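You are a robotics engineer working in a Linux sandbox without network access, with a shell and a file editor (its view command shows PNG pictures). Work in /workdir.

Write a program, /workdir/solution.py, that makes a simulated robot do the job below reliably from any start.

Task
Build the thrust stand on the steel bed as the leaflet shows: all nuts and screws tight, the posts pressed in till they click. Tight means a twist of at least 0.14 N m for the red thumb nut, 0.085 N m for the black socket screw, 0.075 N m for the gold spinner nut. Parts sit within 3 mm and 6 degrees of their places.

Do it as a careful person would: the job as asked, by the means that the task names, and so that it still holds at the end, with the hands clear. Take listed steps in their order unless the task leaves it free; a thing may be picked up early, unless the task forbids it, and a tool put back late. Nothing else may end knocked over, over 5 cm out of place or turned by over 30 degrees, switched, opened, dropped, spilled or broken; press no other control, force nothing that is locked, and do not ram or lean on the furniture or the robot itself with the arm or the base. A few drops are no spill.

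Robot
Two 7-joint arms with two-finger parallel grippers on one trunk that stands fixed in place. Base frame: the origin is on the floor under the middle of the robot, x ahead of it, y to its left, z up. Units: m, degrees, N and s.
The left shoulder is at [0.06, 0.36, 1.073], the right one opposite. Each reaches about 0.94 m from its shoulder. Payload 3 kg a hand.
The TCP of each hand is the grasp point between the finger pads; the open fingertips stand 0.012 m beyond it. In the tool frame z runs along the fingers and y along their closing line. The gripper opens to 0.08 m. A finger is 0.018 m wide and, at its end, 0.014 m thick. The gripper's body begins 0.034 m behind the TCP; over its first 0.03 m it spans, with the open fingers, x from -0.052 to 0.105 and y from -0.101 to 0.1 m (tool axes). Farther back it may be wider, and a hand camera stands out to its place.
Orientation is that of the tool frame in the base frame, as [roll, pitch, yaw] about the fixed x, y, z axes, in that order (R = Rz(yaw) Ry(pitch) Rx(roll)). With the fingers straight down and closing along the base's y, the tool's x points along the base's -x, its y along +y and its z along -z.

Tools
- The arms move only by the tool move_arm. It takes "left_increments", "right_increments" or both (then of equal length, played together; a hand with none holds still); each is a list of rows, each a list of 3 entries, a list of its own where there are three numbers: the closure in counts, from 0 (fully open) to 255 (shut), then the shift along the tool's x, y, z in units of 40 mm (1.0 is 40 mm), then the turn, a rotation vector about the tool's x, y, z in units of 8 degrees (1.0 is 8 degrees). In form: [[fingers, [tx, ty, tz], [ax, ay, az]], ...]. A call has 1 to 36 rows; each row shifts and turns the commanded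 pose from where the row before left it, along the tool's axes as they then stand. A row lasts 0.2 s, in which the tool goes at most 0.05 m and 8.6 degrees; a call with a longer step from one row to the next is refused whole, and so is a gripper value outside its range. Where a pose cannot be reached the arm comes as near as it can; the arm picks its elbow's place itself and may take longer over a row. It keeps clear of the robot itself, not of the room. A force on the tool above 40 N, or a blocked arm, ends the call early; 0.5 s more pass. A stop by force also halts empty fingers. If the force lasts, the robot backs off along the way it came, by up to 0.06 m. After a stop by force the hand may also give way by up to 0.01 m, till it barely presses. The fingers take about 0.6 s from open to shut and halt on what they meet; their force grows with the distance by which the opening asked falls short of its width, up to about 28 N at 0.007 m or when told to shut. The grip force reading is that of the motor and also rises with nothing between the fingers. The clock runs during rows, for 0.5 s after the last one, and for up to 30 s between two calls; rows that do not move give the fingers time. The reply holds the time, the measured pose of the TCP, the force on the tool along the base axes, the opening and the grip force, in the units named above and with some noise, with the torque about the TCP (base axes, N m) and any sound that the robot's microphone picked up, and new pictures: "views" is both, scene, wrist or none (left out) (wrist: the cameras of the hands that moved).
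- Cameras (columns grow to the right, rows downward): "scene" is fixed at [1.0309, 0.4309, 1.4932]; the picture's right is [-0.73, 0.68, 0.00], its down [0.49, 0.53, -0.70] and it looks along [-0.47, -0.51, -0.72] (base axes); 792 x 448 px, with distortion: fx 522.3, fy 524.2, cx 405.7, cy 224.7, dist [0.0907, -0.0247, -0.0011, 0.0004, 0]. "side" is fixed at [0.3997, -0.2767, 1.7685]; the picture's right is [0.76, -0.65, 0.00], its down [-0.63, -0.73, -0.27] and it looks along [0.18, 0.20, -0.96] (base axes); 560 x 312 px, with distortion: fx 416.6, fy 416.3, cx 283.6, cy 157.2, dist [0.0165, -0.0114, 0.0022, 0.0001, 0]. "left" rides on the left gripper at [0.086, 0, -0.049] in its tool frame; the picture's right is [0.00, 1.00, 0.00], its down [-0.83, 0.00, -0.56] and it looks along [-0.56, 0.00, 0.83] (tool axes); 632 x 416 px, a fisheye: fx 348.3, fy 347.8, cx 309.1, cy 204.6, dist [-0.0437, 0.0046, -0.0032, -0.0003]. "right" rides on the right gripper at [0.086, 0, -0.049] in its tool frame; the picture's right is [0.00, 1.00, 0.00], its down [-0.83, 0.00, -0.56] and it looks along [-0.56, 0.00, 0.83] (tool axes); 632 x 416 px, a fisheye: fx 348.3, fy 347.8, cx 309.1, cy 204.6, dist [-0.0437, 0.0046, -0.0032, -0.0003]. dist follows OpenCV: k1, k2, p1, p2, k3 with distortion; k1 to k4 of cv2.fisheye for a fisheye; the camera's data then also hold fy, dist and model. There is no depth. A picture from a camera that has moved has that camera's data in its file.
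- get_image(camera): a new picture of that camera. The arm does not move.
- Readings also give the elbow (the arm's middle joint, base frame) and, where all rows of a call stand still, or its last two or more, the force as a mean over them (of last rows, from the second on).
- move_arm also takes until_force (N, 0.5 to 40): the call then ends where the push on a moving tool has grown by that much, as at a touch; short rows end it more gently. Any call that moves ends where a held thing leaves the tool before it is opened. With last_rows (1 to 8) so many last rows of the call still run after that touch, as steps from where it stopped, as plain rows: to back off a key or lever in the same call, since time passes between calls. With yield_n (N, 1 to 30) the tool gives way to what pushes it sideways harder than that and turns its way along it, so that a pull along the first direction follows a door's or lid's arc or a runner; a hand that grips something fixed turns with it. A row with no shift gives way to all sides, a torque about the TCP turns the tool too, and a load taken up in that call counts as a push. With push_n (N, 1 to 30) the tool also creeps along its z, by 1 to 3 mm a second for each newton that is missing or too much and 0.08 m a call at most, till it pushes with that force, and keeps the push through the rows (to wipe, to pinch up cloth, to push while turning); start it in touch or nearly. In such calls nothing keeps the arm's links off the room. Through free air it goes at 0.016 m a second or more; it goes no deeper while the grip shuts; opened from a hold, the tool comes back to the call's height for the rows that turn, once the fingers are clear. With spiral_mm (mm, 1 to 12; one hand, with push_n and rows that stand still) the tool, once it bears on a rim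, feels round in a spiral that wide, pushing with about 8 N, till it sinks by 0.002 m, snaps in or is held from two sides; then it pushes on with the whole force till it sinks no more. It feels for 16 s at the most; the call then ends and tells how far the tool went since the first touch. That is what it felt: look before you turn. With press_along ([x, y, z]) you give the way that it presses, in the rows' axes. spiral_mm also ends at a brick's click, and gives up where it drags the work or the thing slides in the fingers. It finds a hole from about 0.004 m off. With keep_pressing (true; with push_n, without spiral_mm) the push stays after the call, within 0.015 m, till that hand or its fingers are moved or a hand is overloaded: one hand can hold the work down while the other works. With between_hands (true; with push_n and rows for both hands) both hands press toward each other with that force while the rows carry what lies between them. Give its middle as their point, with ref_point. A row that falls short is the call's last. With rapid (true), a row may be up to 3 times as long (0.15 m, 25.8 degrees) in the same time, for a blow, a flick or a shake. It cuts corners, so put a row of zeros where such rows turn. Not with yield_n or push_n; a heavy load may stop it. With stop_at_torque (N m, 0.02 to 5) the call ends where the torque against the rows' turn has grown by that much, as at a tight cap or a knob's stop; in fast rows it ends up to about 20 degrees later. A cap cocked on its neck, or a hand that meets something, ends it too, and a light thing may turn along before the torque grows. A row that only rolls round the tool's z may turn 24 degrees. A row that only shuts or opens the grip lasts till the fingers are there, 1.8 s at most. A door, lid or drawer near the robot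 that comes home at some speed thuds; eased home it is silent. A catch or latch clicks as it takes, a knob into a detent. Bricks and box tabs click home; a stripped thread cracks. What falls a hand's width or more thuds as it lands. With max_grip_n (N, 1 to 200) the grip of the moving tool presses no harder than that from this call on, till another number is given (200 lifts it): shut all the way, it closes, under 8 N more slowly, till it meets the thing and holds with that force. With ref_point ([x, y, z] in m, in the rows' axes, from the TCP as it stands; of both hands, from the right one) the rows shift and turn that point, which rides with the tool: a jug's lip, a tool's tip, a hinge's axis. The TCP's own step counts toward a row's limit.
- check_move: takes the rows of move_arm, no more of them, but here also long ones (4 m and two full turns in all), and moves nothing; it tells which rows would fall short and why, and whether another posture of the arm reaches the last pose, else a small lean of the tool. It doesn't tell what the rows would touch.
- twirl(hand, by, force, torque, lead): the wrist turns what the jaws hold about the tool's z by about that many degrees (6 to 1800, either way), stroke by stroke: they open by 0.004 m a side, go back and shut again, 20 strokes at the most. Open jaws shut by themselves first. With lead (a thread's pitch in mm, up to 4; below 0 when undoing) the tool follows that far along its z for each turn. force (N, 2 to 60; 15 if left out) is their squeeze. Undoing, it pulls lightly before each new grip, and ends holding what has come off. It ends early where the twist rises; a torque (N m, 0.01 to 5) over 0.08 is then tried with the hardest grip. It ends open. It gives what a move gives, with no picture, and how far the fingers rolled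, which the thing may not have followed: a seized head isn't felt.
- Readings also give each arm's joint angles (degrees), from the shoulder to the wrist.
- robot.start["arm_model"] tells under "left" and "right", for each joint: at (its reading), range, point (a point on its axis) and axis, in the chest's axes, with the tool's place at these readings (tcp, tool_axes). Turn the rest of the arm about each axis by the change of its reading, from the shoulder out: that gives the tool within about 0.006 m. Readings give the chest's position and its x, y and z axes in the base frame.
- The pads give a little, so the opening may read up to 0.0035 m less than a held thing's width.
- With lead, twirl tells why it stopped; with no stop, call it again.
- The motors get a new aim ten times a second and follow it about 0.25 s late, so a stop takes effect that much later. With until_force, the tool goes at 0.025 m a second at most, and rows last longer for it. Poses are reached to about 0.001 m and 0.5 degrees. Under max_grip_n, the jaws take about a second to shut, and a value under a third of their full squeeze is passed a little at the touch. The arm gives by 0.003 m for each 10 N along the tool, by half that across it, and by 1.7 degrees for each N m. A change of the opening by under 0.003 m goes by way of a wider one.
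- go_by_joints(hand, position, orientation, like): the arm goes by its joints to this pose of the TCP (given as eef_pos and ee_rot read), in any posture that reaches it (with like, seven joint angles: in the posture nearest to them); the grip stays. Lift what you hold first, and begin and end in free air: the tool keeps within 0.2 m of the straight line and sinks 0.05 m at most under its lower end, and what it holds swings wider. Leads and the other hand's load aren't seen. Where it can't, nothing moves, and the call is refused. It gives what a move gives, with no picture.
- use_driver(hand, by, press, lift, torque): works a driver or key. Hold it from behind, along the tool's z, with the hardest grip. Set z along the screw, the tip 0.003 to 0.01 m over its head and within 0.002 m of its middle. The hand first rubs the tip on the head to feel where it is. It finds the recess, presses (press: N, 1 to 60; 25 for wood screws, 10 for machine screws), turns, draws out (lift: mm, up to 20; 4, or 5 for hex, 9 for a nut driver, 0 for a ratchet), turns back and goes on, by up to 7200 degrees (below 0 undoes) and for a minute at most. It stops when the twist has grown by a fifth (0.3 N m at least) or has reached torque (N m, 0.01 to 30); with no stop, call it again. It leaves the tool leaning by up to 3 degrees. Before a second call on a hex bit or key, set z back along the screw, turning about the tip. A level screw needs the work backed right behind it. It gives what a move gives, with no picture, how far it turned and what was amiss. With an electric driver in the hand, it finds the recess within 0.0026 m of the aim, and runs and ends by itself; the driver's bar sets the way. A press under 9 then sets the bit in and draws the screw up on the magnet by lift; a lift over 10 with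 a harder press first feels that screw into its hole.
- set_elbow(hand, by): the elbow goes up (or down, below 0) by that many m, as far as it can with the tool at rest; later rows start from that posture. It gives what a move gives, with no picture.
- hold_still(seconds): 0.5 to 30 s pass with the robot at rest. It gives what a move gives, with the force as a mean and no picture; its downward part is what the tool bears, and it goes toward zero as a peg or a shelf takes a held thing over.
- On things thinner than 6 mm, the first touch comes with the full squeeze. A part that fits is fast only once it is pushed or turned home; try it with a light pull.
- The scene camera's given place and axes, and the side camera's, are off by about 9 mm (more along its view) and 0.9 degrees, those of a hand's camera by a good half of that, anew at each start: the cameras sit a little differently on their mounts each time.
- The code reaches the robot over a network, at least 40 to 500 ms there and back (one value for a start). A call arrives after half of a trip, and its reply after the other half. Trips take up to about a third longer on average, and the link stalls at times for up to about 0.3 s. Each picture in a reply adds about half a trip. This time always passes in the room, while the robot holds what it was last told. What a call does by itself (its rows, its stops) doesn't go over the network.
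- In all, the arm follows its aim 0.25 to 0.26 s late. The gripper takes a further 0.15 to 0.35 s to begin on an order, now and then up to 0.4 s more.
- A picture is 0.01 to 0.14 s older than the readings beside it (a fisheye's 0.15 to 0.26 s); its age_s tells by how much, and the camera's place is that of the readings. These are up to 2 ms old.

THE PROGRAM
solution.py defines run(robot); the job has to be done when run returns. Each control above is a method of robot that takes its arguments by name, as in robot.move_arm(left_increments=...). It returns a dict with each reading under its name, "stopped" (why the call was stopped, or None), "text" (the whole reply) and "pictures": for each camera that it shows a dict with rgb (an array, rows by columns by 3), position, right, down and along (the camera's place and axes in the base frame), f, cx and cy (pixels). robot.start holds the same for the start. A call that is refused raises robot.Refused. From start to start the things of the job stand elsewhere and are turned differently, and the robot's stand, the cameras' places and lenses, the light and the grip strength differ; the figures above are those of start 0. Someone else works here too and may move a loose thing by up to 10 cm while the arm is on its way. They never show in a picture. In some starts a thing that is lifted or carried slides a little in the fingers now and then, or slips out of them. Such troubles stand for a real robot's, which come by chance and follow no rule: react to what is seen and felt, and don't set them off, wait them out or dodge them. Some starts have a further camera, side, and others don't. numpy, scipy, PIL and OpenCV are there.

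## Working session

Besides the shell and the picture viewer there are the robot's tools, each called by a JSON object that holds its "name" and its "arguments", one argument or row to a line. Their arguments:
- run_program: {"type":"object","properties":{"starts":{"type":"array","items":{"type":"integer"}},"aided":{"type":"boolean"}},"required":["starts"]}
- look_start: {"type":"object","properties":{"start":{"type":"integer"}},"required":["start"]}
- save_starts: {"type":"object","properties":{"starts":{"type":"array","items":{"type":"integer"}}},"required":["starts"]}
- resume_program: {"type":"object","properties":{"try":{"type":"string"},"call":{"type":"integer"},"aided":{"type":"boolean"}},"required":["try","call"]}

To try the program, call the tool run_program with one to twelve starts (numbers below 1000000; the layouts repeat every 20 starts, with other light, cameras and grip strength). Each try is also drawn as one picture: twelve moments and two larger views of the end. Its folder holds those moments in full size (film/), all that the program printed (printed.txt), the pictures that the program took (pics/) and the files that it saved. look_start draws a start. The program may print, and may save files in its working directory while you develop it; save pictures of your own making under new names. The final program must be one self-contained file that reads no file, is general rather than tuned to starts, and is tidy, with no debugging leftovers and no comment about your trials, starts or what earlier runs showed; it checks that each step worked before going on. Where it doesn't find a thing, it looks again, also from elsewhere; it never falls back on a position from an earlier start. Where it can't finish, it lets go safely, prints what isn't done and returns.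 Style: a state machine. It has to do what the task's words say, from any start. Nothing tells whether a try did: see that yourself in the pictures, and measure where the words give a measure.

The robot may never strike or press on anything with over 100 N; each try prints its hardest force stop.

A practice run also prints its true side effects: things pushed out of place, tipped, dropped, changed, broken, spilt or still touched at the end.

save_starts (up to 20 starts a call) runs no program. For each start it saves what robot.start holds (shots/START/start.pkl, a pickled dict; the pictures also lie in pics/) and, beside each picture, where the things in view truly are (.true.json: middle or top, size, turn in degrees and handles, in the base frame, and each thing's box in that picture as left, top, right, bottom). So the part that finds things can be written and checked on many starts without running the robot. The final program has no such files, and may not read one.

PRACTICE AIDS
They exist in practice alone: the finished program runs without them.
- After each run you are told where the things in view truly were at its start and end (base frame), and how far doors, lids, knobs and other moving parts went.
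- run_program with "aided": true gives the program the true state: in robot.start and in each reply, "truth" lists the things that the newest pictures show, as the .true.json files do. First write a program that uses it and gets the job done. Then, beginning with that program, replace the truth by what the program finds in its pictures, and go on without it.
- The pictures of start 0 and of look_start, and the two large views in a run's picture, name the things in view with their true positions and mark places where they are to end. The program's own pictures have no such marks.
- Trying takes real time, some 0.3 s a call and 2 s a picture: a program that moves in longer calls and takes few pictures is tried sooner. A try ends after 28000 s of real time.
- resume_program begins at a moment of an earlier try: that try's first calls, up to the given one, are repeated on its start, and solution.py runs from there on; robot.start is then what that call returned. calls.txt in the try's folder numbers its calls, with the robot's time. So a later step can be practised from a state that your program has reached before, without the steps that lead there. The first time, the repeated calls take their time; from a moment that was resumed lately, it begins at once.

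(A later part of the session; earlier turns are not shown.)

```bash
cd /workdir/dev; cat p4_arm.py p5_bench.py
```

```text
# --------------------------------------------------------------------------
# The arms
# --------------------------------------------------------------------------

ROW_SHIFT, ROW_TURN, MOST_ROWS = 40 * MM, 8.0, 36
SHUT = 255
LIGHT_TOUCH = 3.0


class Trouble(Exception):
    """Something did not go as it should."""


class Dropped(Trouble):
    """The held thing has left the fingers."""


class ArmModel:
    """Kinematics of one arm, from the joint axes that the robot reports."""

    def __init__(self, start, side):
        model = start["arm_model"][side]
        chest = np.array(start["chest position"], float)
        self.at = np.radians(model["at"])
        self.limits = np.radians(model["range"])
        self.points = np.array(model["point"], float) + chest
        self.axes = unit(model["axis"])
        self.tool = shift(*(np.array(model["tcp"]) + chest))
        self.tool[:3, :3] = Rotation.from_matrix(np.array(model["tool_axes"]).T).as_matrix()
        self.sense = float(np.sign(self.axes[0, 2]))

    def forward(self, joints):
        """Tool poses, joint points and joint axes for rows of joint angles."""
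        pose = np.tile(np.eye(4), (len(joints), 1, 1))
        points, axes = [], []
        for point, axis, angle in zip(self.points, self.axes, (joints - self.at).T):
            points.append(pose[:, :3, :3] @ point + pose[:, :3, 3])
            axes.append(pose[:, :3, :3] @ axis)
            step = np.tile(np.eye(4), (len(joints), 1, 1))
            step[:, :3, :3] = Rotation.from_rotvec(angle[:, None] * axis).as_matrix()
            step[:, :3, 3] = point - step[:, :3, :3] @ point
            pose = pose @ step
        return pose @ self.tool, np.stack(points, 1), np.stack(axes, 1)

    def solve(self, poses):
        """Joint angles for each pose with the elbow upright, and how many
        degrees they stay inside their limits (below 0: out of reach)."""
        poses = np.asarray(poses)
        ahead = poses[:, :3, 3] - 0.3 * poses[:, :3, 2] - self.points[0]
        bearing = np.arctan2(ahead[:, 1], ahead[:, 0])
        yaw = np.arctan2(-poses[:, 0, 1], poses[:, 1, 1])
        joints = np.tile(np.radians([0.0, 25.0, 0.0, 125.0, 0.0, 40.0, 0.0]), (len(poses), 1))
        joints[:, 0], joints[:, 6] = self.sense * bearing, self.sense * (bearing - yaw)
        free = [0, 1, 3, 4, 5, 6]
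        for _ in range(20):
            tool, points, axes = self.forward(joints)
            twist = Rotation.from_matrix(poses[:, :3, :3] @ tool[:, :3, :3].transpose(0, 2, 1)).as_rotvec()
            miss = np.hstack([poses[:, :3, 3] - tool[:, :3, 3], 0.2 * twist])
            if np.abs(miss).max() < 1e-4:
                break
            slope = np.concatenate([np.cross(axes, tool[:, None, :3, 3] - points), 0.2 * axes], -1)[:, free]
            normal = slope @ slope.transpose(0, 2, 1) + 1e-5 * np.eye(6)
            step = np.linalg.solve(normal, slope @ miss[..., None])[..., 0]
            joints[:, free] += step / np.maximum(1, np.abs(step).max(1, keepdims=True) / 0.4)
        middle = self.limits.mean(1)
        joints = middle + wrap(joints - middle, 2 * math.pi)
        room = np.degrees(np.minimum(joints - self.limits[:, 0], self.limits[:, 1] - joints))
        # A nearly straight elbow or wrist is as bad as a limit.
        room[:, 3] = np.minimum(room[:, 3], np.degrees(joints[:, 3]) - 28)
        room[:, 5] = np.minimum(room[:, 5], np.degrees(joints[:, 5]) - 5)
        return joints, np.where(np.abs(miss).max(1) < 5e-4, room.min(1), -1.0)

    def links(self, joints):
        """Points (rows, points, 3) that enclose the arm's links."""
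        _, points, axes = self.forward(joints)
        elbow, wrist = points[:, 3], points[:, 4]
        balls = [(points[:, 2], 0.065), ((points[:, 0] + points[:, 2]) / 2, 0.065),
                 (elbow + 0.055 * axes[:, 3], 0.056), (elbow - 0.055 * axes[:, 3], 0.056),
                 (0.7 * elbow + 0.3 * wrist, 0.075), (0.35 * elbow + 0.65 * wrist, 0.06),
                 (wrist, 0.049), (wrist + 0.07 * axes[:, 5], 0.056)]
        outward = unit([way for way in itertools.product((-1, 0, 1), (-1, 0, 1), (-1, 0)) if any(way)])
        return np.concatenate([centre[:, None] + radius * outward for centre, radius in balls], 1)


class Hand:
    """One arm with its gripper and camera.

    pose is the measured pose of the tool and aim the commanded one. While the
    hand holds a thing, its load, hold is that thing's pose in the tool frame."""

    def __init__(self, robot, side):
        self.robot, self.side = robot, side
        self.arm = ArmModel(robot.start, side)
        self.mount = np.eye(4)
        self.closure = 0
        self.load = self.hold = self.grasp = None
        self.sounds = ""
        self._read(robot.start)
        self.aim = self.pose

    def _read(self, reply):
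        self.pose = shift(*reply[f"{self.side}_eef_pos"])
        self.pose[:3, :3] = Rotation.from_euler("xyz", reply[f"{self.side}_ee_rot"], degrees=True).as_matrix()
        self.joints = np.radians(reply[f"{self.side}_joint angles"])
        self.opening = reply[f"{self.side}_gripper_width"]
        self.stop = reply["stopped"] or ""
        self.sounds += "".join(line for line in reply["text"].splitlines() if line.startswith("heard"))

    def _call(self, control, keeps_aim=True, **arguments):
        try:
            reply = control(**arguments)
        except self.robot.Refused as refusal:
            self.aim = self.pose
            raise Trouble(f"a move was refused: {refusal}") from refusal
        self._read(reply)
        if self.stop or not keeps_aim:
            self.aim = self.pose
        if self.load and ("left the tool" in self.stop or self.opening < 2 * MM):
            raise Dropped(f"the {self.load.kind.name} has slipped out of the fingers")
        return reply

    def _play(self, rows, **options):
        return self._call(self.robot.move_arm, **{f"{self.side}_increments": rows}, **options)

    def _rows_to(self, goal, stride):
        twist = pose_twist(inverse(self.aim) @ goal)
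        count = max(1, math.ceil(np.linalg.norm(twist[:3]) / stride),
                    math.ceil(math.degrees(np.linalg.norm(twist[3:])) / ROW_TURN))
        step, spin = twist[:3] / count, twist[3:] / count
        self.aim = goal
        return [[self.closure, (Rotation.from_rotvec(-index * spin).apply(step) / ROW_SHIFT).tolist(),
                 (np.degrees(spin) / ROW_TURN).tolist()] for index in range(count)]

    def _still_rows(self, count=1):
        return [[self.closure, [0, 0, 0], [0, 0, 0]]] * count

    def follow(self, poses, stride=ROW_SHIFT):
        """Goes through free air, in straight lines from pose to pose."""
        rows = [row for pose in poses for row in self._rows_to(pose, stride)]
        for first in range(0, len(rows), MOST_ROWS):
            self._play(rows[first:first + MOST_ROWS])
            if self.stop:
                raise Trouble(f"the {self.side} arm was stopped on its way: {self.stop}")

    def rise(self, height):
        self.follow([raised(self.aim, height)], 20 * MM)
        self.aim = self.pose

    def pull_up(self, height):
        """Lifts what the fingers have gripped; tells whether it came free."""
        self._play(self._rows_to(raised(self.aim, height), 5 * MM), keeps_aim=False, until_force=14)
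        return not self.stop

    def lower(self, depth, force=LIGHT_TOUCH, stride=4 * MM):
        """Goes straight down till it bears on something; tells whether it does.
        A touch counts once a second try gets no farther."""
        start, touched_at = self.aim, np.inf
        while True:
            self._play(self._rows_to(raised(start, -depth), max(stride, depth / 30)), until_force=force)
            if "row's line" in self.stop:
                self.aim = raised(start, self.pose[2, 3] - start[2, 3])
            if not self.stop or touched_at - self.pose[2, 3] < MM:
                return bool(self.stop)
            touched_at = self.pose[2, 3]

    def push_down(self, force, **options):
        down = self.pose[:3, :3].T @ -UP
        self._play(self._still_rows(4), keeps_aim=False, push_n=force, press_along=down.tolist(), **options)

    def home_in(self, goal, point=(0, 0, 0)):
        """Takes out what the arm misses a pose by, at a point of the tool frame."""
        for _ in range(4):
            about = shift(*apply(self.pose, point))
            miss = pose_twist(inverse(about) @ goal @ inverse(self.pose) @ about)
            if np.hypot(*miss[:2]) < 0.3 * MM and abs(miss[2]) < MM and np.degrees(np.abs(miss[3:]).max()) < 0.45:
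                break
            self.follow([about @ twist_pose(0.75 * miss) @ inverse(about) @ self.aim])

    def raise_elbow(self):
        """Brings the elbow back upright if it has swung aside."""
        if abs(math.degrees(self.joints[2])) > 14:
            self._call(self.robot.set_elbow, hand=self.side, by=0.2)

    def take_posture(self, pose):
        """Goes to a pose by the joints; the tool may swing wide on the way."""
        joints, _ = self.arm.solve([pose])
        angles = Rotation.from_matrix(pose[:3, :3]).as_euler("xyz", degrees=True)
        self._call(self.robot.go_by_joints, hand=self.side, position=pose[:3, 3].tolist(),
                   orientation=angles.tolist(), like=np.degrees(joints[0]).tolist())
        self.aim = self.pose if self.stop else pose

    def ask_opening(self, width):
        self.closure = int(np.clip(round(SHUT * (1 - width / FULL_OPENING)), 0, SHUT))

    def set_opening(self, width):
        self.ask_opening(width)
        self._play(self._still_rows())

    def let_go(self, width):
        self.load = None
        self.set_opening(width)

    def look(self):
        reply = self._play(self._still_rows(), views="wrist")
        return View(reply["pictures"][self.side], self.mount, self.pose, self.opening)

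    def twirl(self, degrees, lead, torque):
        self._call(self.robot.twirl, keeps_aim=False, hand=self.side, by=degrees, force=30,
                   lead=math.copysign(lead, degrees), torque=torque)
        self.ask_opening(self.opening)

    def work_driver(self, degrees, torque):
        self._call(self.robot.use_driver, keeps_aim=False, hand=self.side, by=degrees,
                   press=10, lift=5, torque=torque)


# --------------------------------------------------------------------------
# The bench: what is known to stand where
# --------------------------------------------------------------------------

USUAL_BENCH_HEIGHT = 0.74
TALLEST_THING = 0.28
MAT_TO_WALL = 45 * MM
SURE_MERIT, LEAST_MERIT = 0.5, 0.3


class Relief:
    """How high things stand over each spot of the bench, with a tight, a fair
    and a wide margin round them."""
    CELL = 1.5 * MM
    CORNER = np.array([0.05, -0.95])
    SIZE = np.array([800, 1100])
    TIGHT, FAIR, WIDE = range(3)

    def __init__(self, things, floor):
        heights = np.full(self.SIZE, floor, np.float32)
        for thing in things:
            for corners, planes in thing.kind.shape.solids:
                self._add_solid(heights, apply(thing.pose, corners), planes @ inverse(thing.pose))
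        self.layers = []
        for size, repeats in ((3, 1), (5, 1), (5, 3)):
            disc = cv2.getStructuringElement(cv2.MORPH_ELLIPSE, (size, size))
            heights = cv2.dilate(heights, disc, iterations=repeats)
            self.layers.append(heights)

    def cells(self, points):
        return np.clip(np.rint((points[..., :2] - self.CORNER) / self.CELL).astype(int), 0, self.SIZE - 1)

    def _add_solid(self, heights, corners, planes):
        cells = self.cells(corners)
        window = tuple(slice(low, high + 1) for low, high in zip(cells.min(0), cells.max(0)))
        spots = np.moveaxis(np.mgrid[window], 0, -1) * self.CELL + self.CORNER
        rise = np.where(np.abs(planes[:, 2]) < 1e-9, 1e-9, planes[:, 2])
        limits = -(spots @ planes[:, :2].T + planes[:, 3]) / rise
        top, bottom = limits[..., rise > 0].min(-1), limits[..., rise < 0].max(-1)
        heights[window] = np.where(top > bottom, np.maximum(heights[window], top), heights[window])

    def headroom(self, points, margin):
        """How far each row of points stays above the relief."""
        cells = self.cells(points)
        return (points[..., 2] - self.layers[margin][cells[..., 0], cells[..., 1]]).min(-1)


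class Bench:
    """The things on the bench, its mat, and the wall on its right."""

    def __init__(self):
        self.height = USUAL_BENCH_HEIGHT
        self.unseen_height = TALLEST_THING
        self.mat = None
        self.things = []
        self._relief = (None, None)

    def add(self, name, pose=None):
        self.things.append(Thing(KINDS[name], pose))
        return self.things[-1]

    def named(self, name):
        return [thing for thing in self.things if thing.kind.name == name]

    def known(self, skip=None):
        return [thing for thing in self.things if thing.pose is not None and thing is not skip]

    def blockers(self, skip=None):
        return [(thing.kind.shape, thing.pose) for thing in self.known(skip)]

    def relief(self, skip=None):
        floor = self.height + self.unseen_height
        state = floor, [thing.pose.tobytes() for thing in self.known(skip)]
        if state != self._relief[0]:
            self._relief = state, Relief(self.known(skip), floor)
        return self._relief[1]

    def wall_gap(self, points):
        """How far each row of points stays from the wall."""
        wall = -1.0 if self.mat is None else self.mat[1][0] - MAT_TO_WALL
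        return points[..., 1].min(-1) - wall

    def overlap(self, shape, pose, skip=None):
        """How deep a shape at a pose would stand in the known things."""
        depths = [0.0]
        for thing in self.known(skip):
            other = thing.kind.shape
            if np.linalg.norm(thing.centre - apply(pose, shape.centre)) < shape.radius + other.radius:
                between = inverse(thing.pose) @ pose
                depths.append(other.depth(apply(between, shape.probes)).min())
                depths.append(shape.depth(apply(inverse(between), other.probes)).min())
                depths.append(other.depth(apply(between, shape.solids[0][0].mean(0)[None]))[0])
        return -min(depths)

    def track(self, base, views, held=()):
        """Corrects the place of the bed or of a holder, and so of all that stands on it."""
        blockers, corners = self.blockers(base) + list(held), base.kind.shape.corners
        near, far = (settle_on(base.kind, base.pose, views, blockers, span) for span in (2, 12))
        score, pose = far if far[0] > near[0] + 0.05 else near
        if score > LEAST_MERIT and np.abs(apply(pose, corners) - apply(base.pose, corners)).max() > 0.6 * MM:
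            back = inverse(base.pose)
            for thing in self.known():
                spot = (back @ thing.pose)[:2, 3]
                if (corners.min(0)[:2] < spot).all() and (spot < corners.max(0)[:2]).all():
                    thing.pose = pose @ back @ thing.pose

    def area(self):
        """Where things may lie: on the mat or next to it."""
        (front, back), (right, left) = self.mat
        return (front - 15 * MM, back + 15 * MM), (right - 30 * MM, left + 0.12)

    def find_mat(self, views):
        top = TopView(views, area_round(self.named("bed")[0].centre, 0.34, 0.46), self.height, 2 * MM)
        green = cv2.morphologyEx(np.uint8(top.paint("green") > 0.5), cv2.MORPH_OPEN, np.ones((7, 7)))
        xs, ys = top.xs[green.sum(0) > 40], top.ys[green.sum(1) > 40]
        if len(xs) < 50 or len(ys) < 50:
            raise Trouble("the mat is not in sight")
        self.mat = (xs[0], xs[-1]), (ys[0], ys[-1])

    def detect(self, kind, views, area, support=0.0, fall=(0, 0), count=5):
        """Where a thing that is not known yet may lie, on a support of the given
        height: (merit, pose) pairs, best first."""
        shape = kind.shape
        rest = raised(resting(shape, *fall), self.height + support)
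        if fall == (0, 0):
            level, period = rest[2, 3] + kind.level * MM, kind.period
        else:
            level, period = np.percentile(apply(rest, shape.points)[:, 2], 70), 360 * (fall != (0, 180))
        stride = np.clip(math.degrees(5 * MM / shape.radius), 5, 20)
        yaws = np.linspace(0, period, max(1, round(period / stride)), endpoint=False)
        if kind.name == "leaflet":
            yaws, period = np.arange(-30, 31, 2.5), 0

        def both_ways(spot):
            frame = upright_frame(shape, spot)
            return [spot, frame @ turn("z", 180) @ inverse(frame) @ spot][:1 + (period == 360)]

        def has_room(spot):
            return min(self.overlap(shape, pose) for pose in both_ways(spot)) < 4 * MM

        found, blockers = [], self.blockers()
        spots = likely_spots(shape, rest, level, yaws, views, area, 8 * count)
        for spot in itertools.islice(filter(has_room, spots), count):
            seeing = nearest_views(apply(spot, shape.centre), views) or views
            for pose in both_ways(spot):
                if self.overlap(shape, pose) < 4 * MM:
                    score, pose = settle_on(kind, pose, seeing, blockers, max(4, shape.radius / MM / 12))
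                    if self.overlap(shape, pose) < 2 * MM:
                        found.append((score * min(1, 0.3 + share_in_sight(shape, pose, seeing, blockers)), pose))
        return sorted(found, key=lambda fit: -fit[0])


def area_round(point, half_x, half_y=None):
    half_y = half_y or half_x
    return (point[0] - half_x, point[0] + half_x), (point[1] - half_y, point[1] + half_y)


def common_area(first, second):
    """What two areas share, or None."""
    shared = [(max(a[0], b[0]), min(a[1], b[1])) for a, b in zip(first, second)]
    return shared if all(low < high for low, high in shared) else None
```

```bash
cd /workdir/dev; cat p1_geometry.py p2_shapes.py
```

```text
"""Builds the thrust stand of the leaflet with a two-armed robot.

A state machine walks through the leaflet's steps. Every part is found with a
hand camera by fitting its shape to the pictures, is looked at again just
before it is gripped and once more in the fingers, is set in by feel, and is
checked in its place before the next step begins.
"""
import enum
import functools
import itertools
import math
from dataclasses import dataclass, replace

import cv2
import numpy as np
from scipy.spatial import ConvexHull
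from scipy.spatial.transform import Rotation

MM = 0.001
UP = np.array([0.0, 0.0, 1.0])


# --------------------------------------------------------------------------
# Poses (4 x 4 matrices)
# --------------------------------------------------------------------------

def shift(x=0.0, y=0.0, z=0.0):
    pose = np.eye(4)
    pose[:3, 3] = x, y, z
    return pose


def turn(axis, degrees):
    pose = np.eye(4)
    pose[:3, :3] = Rotation.from_euler(axis, degrees, degrees=True).as_matrix()
    return pose


def flat(x, y, z, yaw=0.0):
    return shift(x, y, z) @ turn("z", yaw)


def raised(pose, height):
    return shift(z=height) @ pose


def inverse(pose):
    return np.linalg.inv(pose)


def apply(pose, points):
    return np.asarray(points, float) @ pose[:3, :3].T + pose[:3, 3]


def apply_each(poses, points):
    return points @ poses[:, :3, :3].transpose(0, 2, 1) + poses[:, None, :3, 3]


def yaw_of(pose):
    return math.degrees(math.atan2(pose[1, 0], pose[0, 0]))


def lean_of(pose):
    """Angle between the pose's z axis and straight up."""
    return math.degrees(math.acos(np.clip(pose[2, 2], -1, 1)))


def wrap(angle, period=360.0):
    return (angle + period / 2) % period - period / 2


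def angle_between(a, b):
    return math.degrees(Rotation.from_matrix(a[:3, :3].T @ b[:3, :3]).magnitude())


def distance(a, b):
    return float(np.linalg.norm(a[:3, 3] - b[:3, 3]))


def unit(vectors):
    vectors = np.asarray(vectors, float)
    return vectors / (np.linalg.norm(vectors, axis=-1, keepdims=True) + 1e-12)


def pointing_down(position, yaw=0.0, tilt=0.0):
    """Tool pose with the fingers down. At yaw 0 the camera is on the robot's
    side; a positive tilt, about the closing line, lowers the camera."""
    return flat(*position, yaw) @ turn("y", 180.0 - tilt)


# --------------------------------------------------------------------------
# Shapes: unions of convex solids, drawn in millimetres
# --------------------------------------------------------------------------

def box(x, y, z):
    return np.array([[a, b, c] for a in x for b in y for c in z], float)


def circle(radius, x=0.0, y=0.0, z=0.0, sides=24):
    angles = np.linspace(0, 2 * math.pi, sides, endpoint=False)
    return np.stack([x + radius * np.cos(angles), y + radius * np.sin(angles), z + 0 * angles], 1)


def lathe(*profile, x=0.0, y=0.0, sides=24):
    """Solid of revolution through the given (radius, height) pairs."""
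    return np.vstack([circle(radius, x, y, z, sides) for radius, z in profile])


def rod(radius, z, x=0.0, y=0.0, sides=24):
    return lathe((radius, z[0]), (radius, z[1]), x=x, y=y, sides=sides)


def slab(x, y, z, corner):
    """Box with rounded upright edges."""
    return np.vstack([rod(corner, z, a, b, 20) for a in (x[0] + corner, x[1] - corner)
                      for b in (y[0] + corner, y[1] - corner)])


def panel(x, y, z):
    return box(x, y, [z])[[0, 1, 3, 2]]


def cut_up(start, end, spacing):
    count = max(1, round(np.linalg.norm(end - start) / spacing))
    return start + (np.arange(count)[:, None] + 0.5) / count * (end - start)


class Shape:
    """Convex solids, each with its paint, and marks (holes, labels) on top faces.

    It holds points along all edges, each with its direction and the normals of
    the two faces that meet there, and points spread over the painted faces."""

    def __init__(self, solids, marks=(), spacing=2.0):
        hulls = [ConvexHull(corners * MM) for _, corners in solids]
        self.corners = np.vstack([hull.points[hull.vertices] for hull in hulls])
        planes = [np.unique(hull.equations.round(6), axis=0) for hull in hulls]
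        self.solids = [(hull.points, faces) for hull, faces in zip(hulls, planes)]
        self.planes = np.vstack(planes)
        self.first_planes = np.cumsum([0] + [len(p) for p in planes[:-1]])
        self.centre = (self.corners.min(0) + self.corners.max(0)) / 2
        self.radius = np.linalg.norm(self.corners - self.centre, axis=1).max()
        self.height = self.corners[:, 2].max()
        self._trace_edges(hulls, marks, spacing * MM)
        self._spread_skin(hulls, [paint for paint, _ in solids], marks, 1.5 * spacing * MM)
        outermost = np.vstack([self.corners, self.points])
        self.probes = outermost[np.unique(np.round(outermost / (4 * MM)), axis=0, return_index=True)[1]]
        self.cloud = np.vstack([self.corners, self.points[self.sharp], self.skin])

    def depth(self, points):
        """How far each point lies outside the shape (below 0: inside)."""
        beyond = points @ self.planes[:, :3].T + self.planes[:, 3]
        return np.maximum.reduceat(beyond, self.first_planes, axis=1).min(1)

    def shades(self, points, eye):
        """Which of the points the shape hides from an eye."""
        beyond = points @ self.planes[:, :3].T + self.planes[:, 3] + 0.1 * MM
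        rate = (eye - points) @ self.planes[:, :3].T + 1e-12
        crossing = -beyond / rate
        enter = np.maximum.reduceat(np.where(rate < 0, crossing, 0), self.first_planes, axis=1)
        leave = np.minimum.reduceat(np.where(rate > 0, crossing, 1), self.first_planes, axis=1)
        return (np.maximum(enter, 0) < np.minimum(leave, 1)).any(1)

    def _trace_edges(self, hulls, marks, spacing):
        rows = []
        for hull in hulls:
            for face, (corners, others) in enumerate(zip(hull.simplices, hull.neighbors)):
                for skipped, other in enumerate(others):
                    normals = hull.equations[[face, other], :3]
                    if other > face and normals[0] @ normals[1] < 0.9999:
                        start, end = hull.points[np.delete(corners, skipped)]
                        rows += [(point, unit(end - start), *normals)
                                 for point in cut_up(start, end, spacing)]
        rows = np.array(rows)
        points, first, second = rows[:, 0], rows[:, 2], rows[:, 3]
        cosine = (first * second).sum(1, keepdims=True)
        free = np.ones(len(rows), bool)
        for face, other in ((first, second), (second, first)):
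            onward = unit(other - cosine * face)
            free &= (cosine[:, 0] > 0.7) | (self.depth(points + 0.5 * MM * (onward - face)) > 0)
        rows = list(rows[free & (self.depth(points) > -0.05 * MM)])
        solid_count = len(rows)
        for _, line in marks:
            for start, end in zip(line * MM, np.roll(line, -1, 0) * MM):
                rows += [(point, unit(end - start), UP, UP) for point in cut_up(start, end, spacing)]
        rows = np.array(rows)
        self.points, self.along, self.faces = rows[:, 0], rows[:, 1], rows[:, 2:]
        self.marked = np.arange(len(rows)) >= solid_count
        self.sharp = self.marked | ((rows[:, 2] * rows[:, 3]).sum(1) < 0.7)

    def _spread_skin(self, hulls, paints, marks, spacing):
        dice = np.random.default_rng(0)
        points, normals, names = [], [], []
        for hull, paint in zip(hulls, paints):
            corners = hull.points[hull.simplices]
            areas = np.linalg.norm(np.cross(*(corners[:, 1:] - corners[:, :1]).swapaxes(0, 1)), axis=1)
            picks = dice.choice(len(areas), int(hull.area / spacing ** 2) + 1, p=areas / areas.sum())
            points.append((dice.dirichlet([1, 1, 1], len(picks))[..., None] * corners[picks]).sum(1))
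            normals.append(hull.equations[picks, :3])
            names += [paint or ""] * len(picks)
        points, normals, names = np.vstack(points), np.vstack(normals), np.array(names, "U8")
        for paint, line in marks:
            inside = (np.abs(points / MM - line.mean(0)) < np.ptp(line, axis=0) / 2 + 0.01).all(1)
            names[inside] = paint or ""
        bare = self.depth(points + 0.2 * MM * normals) > 0
        self.skin, self.skin_normals, self.paints = points[bare], normals[bare], names[bare]


STUDS = (-82.0, -129.0)
SCREW_HOLES = (24.0, -24.0)
GUARD_RADIUS = 79.0
GUARD_SPOTS = circle(GUARD_RADIUS, sides=3)[:, :2]
RACK_HOLES = (-45.0, 0.0, 45.0)


def blade(side):
    stations = ((6, -3.5, 4), (16, -5.7, 5.5), (28, -7.8, 6.8), (35, -8.3, 6.3), (42, -8.6, 4.8),
                (50, -8.9, 2.8), (56, -8.6, 0.4), (61, -7.6, -2.8), (63.3, -6.5, -4.8))
    return np.array([[side * x, side * y, z] for x, *edges in stations for y in edges for z in (4, 5)])


def ring_wall(index, pieces=36):
    ends = [index, (index + 1) % pieces]
    return np.vstack([circle(r, z=z, sides=pieces)[ends] for r in (69.2, 73.6) for z in (0, 16)])


BED = Shape([("steel", slab((-151.5, 91.5), (-80, 80), (-10, 0), 8))]
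            + [(None, rod(3, (0, 46), x, sides=12)) for x in STUDS] + [(None, rod(4.5, (0, 9), sides=12))],
            [("black", circle(4.1, x, y)) for x, y in GUARD_SPOTS], spacing=6)
SPACER = Shape([("brass", box((-35.5, 35.5), (-12, 12), (0, 12)))],
               [(None, circle(3.3, x, z=12, sides=16)) for x in (-23.5, 23.5)])
CELL = Shape([("silver", box((-141, 34), (-12, 12), (0, 22))), (None, rod(2.5, (22, 26.5), sides=12))],
             [("rose", panel((-119, -92), (-8, 8), 22))]
             + [(None, circle(3.3, x, z=22, sides=16)) for x in STUDS]
             + [(None, circle(3.0, x, z=22, sides=16)) for x in SCREW_HOLES], spacing=3)
THUMB_NUT = Shape([("red", lathe((8.3, 0), (9.8, 3.5), (9.8, 14)))], [(None, circle(3.2, z=14, sides=16))])
MOTOR = Shape([("black", box((-33, 33), (-16, 16), (8, 14))),
               ("black", box((-33, 33), (-16, -12.7), (0, 8))), ("black", box((-33, 33), (12.7, 16), (0, 8))),
               ("black", rod(14, (14, 30))), (None, rod(14, (30, 32))), (None, rod(2.5, (32, 48), sides=12))],
              [(None, circle(14, z=32))])
SCREW = Shape([("black", lathe((2, 0), (3, 1.3), (3, 12), sides=16)),
               ("black", lathe((5, 12), (5, 17.4), (4.3, 18), sides=16))], spacing=1.5)
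DRIVER = Shape([(None, rod(2.85, (0, 62), sides=12)),
                ("blue", lathe((8, 61.4), (12.85, 67), (12.85, 134.2), (12.4, 138.4), sides=6)),
                (None, lathe((10.8, 138.4), (10.8, 142), (9.8, 143)))], spacing=3)
PROPELLER = Shape([("pink", rod(6.75, (0, 9))), ("pink", blade(1)), ("pink", blade(-1))],
                  [(None, circle(2.6, z=9, sides=12))])
SPINNER = Shape([("brass", lathe((7.95, 0), (7.9, 8), (7.2, 13), (4.5, 18), (0.8, 22)))])
POST = Shape([(None, lathe((2.5, 0), (4, 2), (4, 8), sides=16)), (None, rod(8, (8, 10))),
              (None, lathe((6.45, 10), (6.45, 63), (6, 63.5))),
              (None, lathe((3, 63.5), (3, 73.5), (1.2, 75.5), sides=16))])
RING = Shape([("orange", ring_wall(index)) for index in range(36)]
             + [("orange", rod(8, (0, 16), x, y)) for x, y in GUARD_SPOTS],
             [(None, circle(3.4, x, y, 16, 16)) for x, y in GUARD_SPOTS], spacing=5)
RACK = Shape([("wood", box((-62.5, 62.5), (-15, 15), (0, 14)))], spacing=3)
DRIVER_STAND = Shape([("wood", box((-19.4, 19.4), (-17, 17), (0, 44))),
                      ("wood", box((-112, -19.4), (-17, 17), (0, 14)))],
                     [(None, circle(3, x, z=14, sides=12)) for x in (-92, -50)], spacing=3)
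PROPELLER_STAND = Shape([("wood", box((-22, 22), (-16, 16), (0, 5))), (None, rod(4, (5, 13), sides=12))],
                        spacing=3)
LEAFLET = Shape([("white", np.vstack([box((0, 4), (-210, 210), [5]), box((152, 156), (-210, 210), [265])])),
                 (None, np.vstack([box((10, 190), (-205, 205), [0]), box([154], (-205, 205), [255])]))],
                spacing=12)


HAND = Shape([(None, corners) for corners in (
    box((-22, 22), (-104, 104), (-60, -34)), box((-30, 30), (-104, 104), (-110, -60)),
    box((-30, 30), (-92, 92), (-152, -110)), rod(45, (-160, -100), sides=12), rod(52, (-260, -160), sides=12),
    box((-53, -20), (-18, 18), (-84, -39)), box((20, 80), (-9, 9), (-98, -68)),
    box((74, 114), (-18, 18), (-84, -46)))], spacing=4.5)
CAMERA_ON_TOOL = np.array([0.086, 0.0, -0.049])
CAMERA_SIGHT = unit([-0.56, 0.0, 0.83])
FULL_OPENING = 80 * MM


@functools.lru_cache(maxsize=None)
def finger_shape(opening_mm):
    inner = opening_mm / 2
    sections = ((9, 14, (-6, 12)), (10.5, 21, (-18, -6)), (10.5, 27, (-34, -18)))
    return Shape([(None, box((-half, half), (side * inner, side * (inner + thick)), z))
                  for half, thick, z in sections for side in (1, -1)], spacing=2.5)


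def fingers(opening):
    return finger_shape(round(opening / MM))


@dataclass(eq=False)
class Kind:
    """A sort of thing. Lengths are in millimetres, in the shape's own frame."""
    name: str
    shape: Shape
    level: float                 # height of the outline that shows from above
    period: float = 0.0          # it looks the same after such a turn; 0: round
    grips: tuple = ()            # (point between the pads, yaw of the closing line, width)
    falls: tuple = ()            # (roll, pitch) of the other ways it can lie
    rights_itself: float = 0.0   # lean from which it settles upright when let go


def round_grips(width, *heights):
    return tuple(((0, 0, height), yaw, width) for height in heights for yaw in np.arange(0, 180, 7.5))


WALL_GRIPS = tuple((tuple(apply(turn("z", yaw), (71.4, 0, 11))), yaw, 4.5)
                   for yaw in range(0, 360, 15) if yaw % 120 not in (0, 15, 105))
KINDS = {kind.name: kind for kind in (
    Kind("bed", BED, 0, 360),
    Kind("leaflet", LEAFLET, 5, 360),
    Kind("rack", RACK, 14, 180),
    Kind("driver stand", DRIVER_STAND, 14, 360),
    Kind("propeller stand", PROPELLER_STAND, 5, 180),
    Kind("spacer", SPACER, 12, 180, (((0, 0, 10), 90, 24), ((0, 0, 10), 0, 71)), ((90, 0),), 30),
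    Kind("load cell", CELL, 22, 360, (((-53.5, 0, 11), 90, 24),), ((90, 0), (-90, 0))),
    Kind("thumb nut", THUMB_NUT, 14, 0, round_grips(20, 10), ((0, 90), (0, 180)), 22),
    Kind("motor", MOTOR, 14, 180, (((0, 0, 12), 90, 32), ((0, 0, 12), 0, 66), *round_grips(28, 26)),
         ((96, 0),), 20),
    Kind("screw", SCREW, 17, 0, round_grips(10, 17), ((0, 81), (0, 180))),
    Kind("driver", DRIVER, 143, 60, tuple(((0, 0, 113), yaw, 23) for yaw in (30, 90, 150)), ((90, 0),)),
    Kind("propeller", PROPELLER, 5, 180, (((0, 0, 8.5), 90, 13.5),), ((180, 0),)),
    Kind("spinner nut", SPINNER, 12, 0, round_grips(16, 9.5), ((0, 92),), 22),
    Kind("post", POST, 63, 0, round_grips(13, 47), ((0, 92),)),
    Kind("guard ring", RING, 16, 120, WALL_GRIPS),
)}


@dataclass(eq=False)
class Thing:
    """A thing on the bench; its pose is None while it is in a hand or lost."""
    kind: Kind
    pose: np.ndarray = None
    last_seen: np.ndarray = None

    @property
    def centre(self):
        return apply(self.pose, self.kind.shape.centre)
```

```bash
cd /workdir/dev; cat p6_plan.py tap.py tail.py hook_a.py
```

```text
# --------------------------------------------------------------------------
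# Planning: poses that are in reach and clear of everything, and ways to them
# --------------------------------------------------------------------------

PAD_MIDDLE = (0, 4)
PAD_SPOTS = (PAD_MIDDLE, (2.5, 4), (-2.5, 4), (0, 7), (5.5, 5), (-5.5, 5), (0, 9.5),
             (4, 8), (-4, 8), (6.5, 9.5), (-6.5, 9.5))
TILTS = range(-45, 46, 5)
ROLLS = (0, 5, -5, 10, -10)
LIFT_TO_SPARE = 0.09


@dataclass
class Grasp:
    approach: np.ndarray  # pose of the thing in the tool frame before the fingers shut
    hold: np.ndarray      # the same once the pads have lined it up
    contact: np.ndarray   # where the pads touch it, in the tool frame
    width: float
    opening: float        # of the fingers before and after


def strains(bench, hand, tools, opening, skip=None):
    """A cost for each tool pose: small with room to spare, infinite if it can't be taken."""
    _, firsts, copies = np.unique(tools.reshape(-1, 16).round(4) + 0.0, axis=0,
                                  return_index=True, return_inverse=True)
    tools, relief = tools[firsts], bench.relief(skip)
    costs = np.zeros(len(tools))

    def charge(chosen, room, least, ample, weight=1):
        costs[chosen] += np.where(room < least, np.inf, weight * ramp(room, ample, least))
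        return np.flatnonzero(np.isfinite(costs))

    alive = np.arange(len(tools))
    for shape, margin, least in ((fingers(opening), Relief.TIGHT, 0.9 * MM), (HAND, Relief.FAIR, 4 * MM)):
        alive = charge(alive, bench.wall_gap(apply_each(tools[alive], shape.corners)), 1.5 * MM, 15 * MM, 3)
        points = apply_each(tools[alive], shape.cloud)
        costs[alive] += 1.5 * (relief.headroom(points, margin + 1) < least)
        alive = charge(alive, relief.headroom(points, margin), least, 2 * least)
    for lift in (0, LIFT_TO_SPARE):
        if len(alive):
            joints, room = hand.arm.solve(raised(tools[alive], lift))
            links = hand.arm.links(joints)
            costs[alive] += 0.05 * np.abs(joints[:, 6] - hand.joints[6])
            charge(alive, np.minimum(bench.wall_gap(links), relief.headroom(links, Relief.WIDE)), 4 * MM, 30 * MM, 2)
            alive = charge(alive, room, 3, 18)
    return costs[copies.ravel()]


def easiest(bench, hand, tools, opening, extra=0.0, skip=None):
    """The index of the best of some tool poses, or None."""
    tools = np.asarray(tools)
    costs = strains(bench, hand, tools, opening, skip) + extra
    return int(costs.argmin()) if np.isfinite(costs.min()) else None


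def grip_frames(thing):
    """For each grip width, the tool frames that close on the thing with a level closing line."""
    down = -thing.pose[:3, 2] if lean_of(thing.pose) < 20 else -UP
    lines = [thing.pose[:3, :3] @ turn("z", yaw)[:3, 0] for _, yaw, _ in thing.kind.grips]
    most_slope = min(0.35, min(abs(line @ down) for line in lines) + 0.05)
    frames = {}
    for (point, _, width), line in zip(thing.kind.grips, lines):
        for side in (line, -line) if abs(line @ down) < most_slope else ():
            frame = shift(*apply(thing.pose, np.array(point) * MM))
            across = unit(np.cross(side, down))
            frame[:3, :3] = np.stack([across, side, np.cross(across, side)], 1)
            frames.setdefault(width * MM, []).append(frame)
    return frames


def plan_grasp(bench, hand, thing, goals, goal_costs, end_on=False):
    """The best grasp that can be had both where the thing is and at one of the goals;
    with end_on, only one that has the thing's axis along the tool's."""
    groups = []
    for rank, (width, frames) in enumerate(grip_frames(thing).items()):
        for roll, tilt, (x, z), spare in itertools.product(ROLLS, TILTS, PAD_SPOTS, (16, 8)):
            if end_on and (roll or tilt or x or lean_of(thing.pose) > 20):
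                continue
            if not roll or (thing.kind.shape.radius < 20 * MM and tilt <= 30 and spare == 8):
                cost = 3 * rank + abs(roll) + abs(tilt) / 8 + math.dist((x, z), PAD_MIDDLE) / 4 + 2 * (spare < 16)
                groups.append((cost, width, np.array(frames), roll, tilt, np.array([x, 0, z]) * MM, spare * MM))
    best_cost, best = np.inf, None
    for cost, width, frames, roll, tilt, contact, spare in sorted(groups, key=lambda group: group[0]):
        if cost > best_cost - 0.5:
            break
        opening = min(FULL_OPENING, width + spare)
        stance = turn("y", -tilt) @ shift(*-contact)
        tools, holds = frames @ turn("x", roll) @ stance, inverse(frames @ stance) @ thing.pose
        costs = cost + strains(bench, hand, tools, opening, thing)
        alive = [index for index in np.flatnonzero(costs < best_cost)
                 if HAND.depth(apply(holds[index], thing.kind.shape.probes)).min() > 1.5 * MM]
        if alive:
            placing = (goals[None] @ inverse(holds[alive])[:, None]).reshape(-1, 4, 4)
            placing = strains(bench, hand, placing, opening, thing).reshape(len(alive), -1)
            costs = costs[alive] + (placing + goal_costs).min(1)
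            if costs.min() < best_cost:
                best_cost, index = costs.min(), alive[costs.argmin()]
                best = Grasp(inverse(tools[index]) @ thing.pose, holds[index], contact, width, opening)
    return best


def plan_view(bench, hand, target, reach, yaw, tilt):
    """A tool pose from which the camera looks at a point, about as asked, or None."""
    options = list(itertools.product((1, 1.25, 1.6), range(-180, 180, 15), range(-30, 31, 10)))
    costs = np.array([8 * (farther - 1) + abs(aside) / 25 + abs(more) / 12 for farther, aside, more in options])
    tools = np.array([pointing_down(target, yaw + aside, tilt + more)
                      @ shift(*(-farther * reach * CAMERA_SIGHT - CAMERA_ON_TOOL))
                      for farther, aside, more in options])
    for chosen in (costs < 2, costs < 5, costs < np.inf):
        index = easiest(bench, hand, tools[chosen], FULL_OPENING, costs[chosen])
        if index is not None:
            return tools[chosen][index]
    return None


def plan_way(bench, hand, goal):
    """Poses that lead up and across, over everything in the way, to above a goal."""
    ends, _ = hand.arm.solve([hand.aim, goal])
    ends[0] = hand.joints + wrap(ends[0] - hand.joints, 2 * math.pi)
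    count = math.ceil(max(np.degrees(np.abs(ends[1] - ends[0]).max()) / 7, distance(hand.aim, goal) / 0.03))
    tools, _, _ = hand.arm.forward(np.linspace(*ends, max(count, 1) + 1))
    tools[0], tools[-1] = hand.aim, goal
    asked = FULL_OPENING * (1 - hand.closure / SHUT)
    cloud = [HAND.cloud[::3], fingers(hand.opening).probes]
    cloud.append(apply(hand.hold, hand.load.kind.shape.probes) if hand.load else fingers(asked).probes)
    cloud = np.vstack(cloud)
    tools[:, 1, 3] += np.maximum(0, 15 * MM - bench.wall_gap(apply_each(tools, cloud)))
    points = apply_each(tools, cloud)
    room = np.minimum(bench.relief().headroom(points, Relief.WIDE) - (0.03 if hand.load else 0.02),
                      points[..., 2].min(1) - bench.height - 0.06)
    heights = np.pad(tools[:, 2, 3] - room, 1, "edge")
    heights = np.max([heights[:-2], heights[1:-1], heights[2:], np.linspace(*tools[[0, -1], 2, 3], len(tools))], 0)
    tools[:, 2, 3] = np.minimum(np.maximum.accumulate(heights), np.maximum.accumulate(heights[::-1])[::-1])
    return [raised(hand.aim, tools[0, 2, 3] - hand.aim[2, 3]), *tools, raised(goal, tools[-1, 2, 3] - goal[2, 3])]


def travel(bench, hand, goal):
    if distance(hand.aim, goal) < 8 * MM and angle_between(hand.aim, goal) < 4:
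        hand.follow([goal])
        return
    hand.raise_elbow()
    way, stride = plan_way(bench, hand, goal), 0.035 if hand.load else 0.045
    hand.follow(way, stride)
    hand.raise_elbow()
    if distance(hand.pose, way[-1]) > 6 * MM or angle_between(hand.pose, way[-1]) > 4:
        clear = bench.height + 0.26 + (hand.load.kind.shape.radius if hand.load else 0)
        hand.aim = hand.pose
        hand.rise(max(0, clear - hand.pose[2, 3]))
        hand.take_posture(raised(way[-1], max(0, clear - way[-1][2, 3])))
    if distance(hand.aim, goal) > 0.1 * MM:
        hand.follow([goal], stride)
import time as _t, pickle as _pk
class Tap:
    """development only: logs every call"""
    def __init__(s,r):
        s._r=r; s.start=r.start; s.Refused=r.Refused; s._f=open('log.txt','w'); s._n=0; s._t0=_t.time()
    def __getattr__(s,name):
        fn=getattr(s._r,name)
        def call(**k):
            s._n+=1
            d={a:(('%d rows g%d'%(len(b),b[-1][0])) if a.endswith('increments') else b) for a,b in k.items()}
            try: rep=fn(**k)
            except s._r.Refused as e:
                s._f.write('#%d %s %s REFUSED %s\n'%(s._n,name,d,e)); s._f.flush(); raise
            h=k.get('hand') or ('left' if 'left_increments' in k and 'right_increments' not in k else 'right')
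            known=('clock','left_','right_','chest','left joints','right joints','taken')
            extra=[l for l in rep['text'].split('\n') if not l.startswith(known)]
            st=''
            if h+'_eef_pos' in rep:
                st='q%s '%[round(x) for x in rep[h+'_joint angles']]+'t%.1f p%s r%s F%s M%s w%.4f gf%.1f'%(rep['clock'],rep[h+'_eef_pos'],rep[h+'_ee_rot'],rep[h+'_contact_force'],rep[h+'_moment'],rep[h+'_gripper_width'],rep[h+'_finger_force'])
            s._f.write('#%d [%.0f] %s %s %s %s %s\n'%(s._n,_t.time()-s._t0,name,d,st,('STOP '+str(rep['stopped'])) if rep.get('stopped') else '',' | '.join(extra))); s._f.flush()
            s.last=rep
            return rep
        return call

# ---- development logging
import sys as _sys, traceback as _tb
PICS=[]; CUR={'b':None,'state':'','truth':[]}
_NM={'spacer':'block','load cell':'cell','thumb nut':'thumb','spinner nut':'spinner'}
_OR={'block':(0,0,6),'cell':(-53.5,0,13.25),'thumb':(0,0,7),'motor':(0,0,24),'screw':(0,0,9),'driver':(0,0,71.5),'propeller':(0,0,4.5),'spinner':(0,0,11),'post':(0,0,38),'guard ring':(6.75,0,8),'bed':(-30,0,18)}
def say(*a):
    CUR['f'].write(' '.join(str(x) for x in a)+'\n'); CUR['f'].flush()
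def _ps(P): return 'None' if P is None else '(%.1f,%.1f,%.1f y%.1f l%.1f)'%(*(P[:3,3]*1e3),yaw_of(P),lean_of(P))
def _err(shape,P):
    k=[k for k in KINDS.values() if k.shape is shape]
    if not k or P is None: return ''
    n=_NM.get(k[0].name,k[0].name)
    if n not in _OR: return k[0].name
    c=apply(P,np.array(_OR[n] if n!='guard ring' else (0,0,8))*MM)
    T=[t for t in CUR['truth'] if n in t['name']]
    if not T: return n
    def cen(t): return np.array(t['centre'])-(apply(turn('z',t['yaw']),(6.75*MM,0,0)) if n=='guard ring' else 0)
    t=min(T,key=lambda t:np.linalg.norm(cen(t)-c))
    return '%s err(%.1f,%.1f,%.1f) yaw%.1f truelean%d'%(n,*((c-cen(t))*1e3),wrap(yaw_of(P)-t['yaw'],k[0].period) if k[0].period else 0,t['tilt'])
def _wrap_look():
    old=Hand.look
    def look(s):
        v=old(s); rep=s.robot.last; CUR['truth']=rep.get('truth') or []
        pic=dict(rep['pictures'][s.side]); pic['rgb']=cv2.imencode('.png',np.asarray(pic['rgb']))[1]
        b=CUR['b']
        _pk.dump(dict(n=s.robot._n,tag='%s %s'%(CUR['state'],b.step.part if b.step else ''),pic=pic,pose=s.pose.copy(),w=s.opening,truth=CUR['truth'],mount=s.mount.copy(),
            things=[(t.kind.name,t.pose) for t in b.bench.things],load=(s.load.kind.name,s.hold,s.grasp.contact) if s.load else None,height=b.bench.height),CUR['p']); CUR['p'].flush()
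        return v
    Hand.look=look
    g=globals()
    oldf=g['fit_in_fingers']
    def fif(shape,pose,view,contact):
        sc,P=oldf(shape,pose,view,contact); d=pose_twist(inverse(pose)@P)
        say('    #%d in hand %.2f moved(%.1f,%.1f,%.1f) turned %.1f'%(CUR['r']._n,sc,*((apply(P,shape.centre)-apply(pose,shape.centre))*1e3),angle_between(P,pose)),_err(shape,P)); return sc,P
    g['fit_in_fingers']=fif
    olds=g['settle_on']
    def so(kind,pose,views,bl,span):
        sc,P=olds(kind,pose,views,bl,span)
        if _sys._getframe(1).f_code.co_name!='detect': say('    #%d settle %.2f'%(CUR['r']._n,sc),_ps(P),_err(kind.shape,P))
        return sc,P
    g['settle_on']=so
    oldp=g['plan_grasp']
    def pg(bench,hand,thing,*a,**k):
        t=_t.process_time(); G=oldp(bench,hand,thing,*a,**k)
        say('    grasp',None if G is None else '%s tool%s contact%s open%.0f'%(hand.side,_ps(thing.pose@inverse(G.approach)@turn('y',180))+(' roll%.0f'%angle_between(G.hold,G.approach)),(G.contact*1e3).round(1),G.opening*1e3),'cpu%.1f'%(_t.process_time()-t)); return G
    g['plan_grasp']=pg
    oldh=Builder.fit_in_holder
    def fh(s,kind,pose,views,skip=None):
        sc,P=oldh(s,kind,pose,views,skip)
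        if skip is not None: say('    #%d holder %.2f'%(CUR['r']._n,sc),_ps(P),'rel',_ps(inverse(s.place(s.step))@P) if CUR['state']!='grip' else '',_err(kind.shape,P))
        return sc,P
    Builder.fit_in_holder=fh
    oldc=Builder.candidates
    def cand(s,kind,views,area):
        F=oldc(s,kind,views,area); say('    #%d candidates'%CUR['r']._n,*['%.2f%s'%(sc,_ps(P)) for sc,P in F[:3]]); return F
    Builder.candidates=cand
    olde=Builder.examine
    def ex(s,thing,pose):
        sc,P=olde(s,thing,pose); say('    #%d examine %.2f'%(CUR['r']._n,sc),_ps(P),_err(thing.kind.shape,P)); return sc,P
    Builder.examine=ex
    for st in State:
        if st is State.DONE: continue
        def mk(name,fn):
            def w(s):
                CUR['state']=name; r=CUR['r']
                say('#%d t%.0f cpu%.0f %s %s sb%.1f'%(r._n,r.last['clock'],_t.process_time()-CUR['t0'],name.upper(),s.step.part if s.step else '',s.setbacks))
                try: out=fn(s)
                except Trouble as e: say('  !! #%d'%r._n,type(e).__name__,e); raise
                if name=='survey':
                    say('    mount',(pose_twist(s.right.mount)*[1e3,1e3,1e3,57.3,57.3,57.3]).round(2),'mat',np.round(s.bench.mat,3).tolist())
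                    for t in s.bench.things: say('     ',t.kind.name,_ps(t.pose))
                if CUR.get('hook'): out=CUR['hook'](s,name,out) or out
                return out
            return w
        setattr(Builder,st.name.lower(),mk(st.name.lower(),getattr(Builder,st.name.lower())))
_wrap_look()
def run(robot):
    CUR['f']=open('out.txt','w'); CUR['p']=open('pics.pk','wb'); CUR['t0']=_t.process_time()
    CUR['r']=r=Tap(robot); r.last=robot.start
    CUR['b']=b=Builder(r)
    try: b.run()
    except Exception: say(_tb.format_exc()); print('CRASH',_tb.format_exc()[-400:])
    say('END t%.0f cpu%.0f'%(r.last['clock'],_t.process_time()-CUR['t0']))
def _hook(b,name,out):
    if CUR['r'].last['clock']>4000: return State.DONE
CUR['hook']=_hook
```

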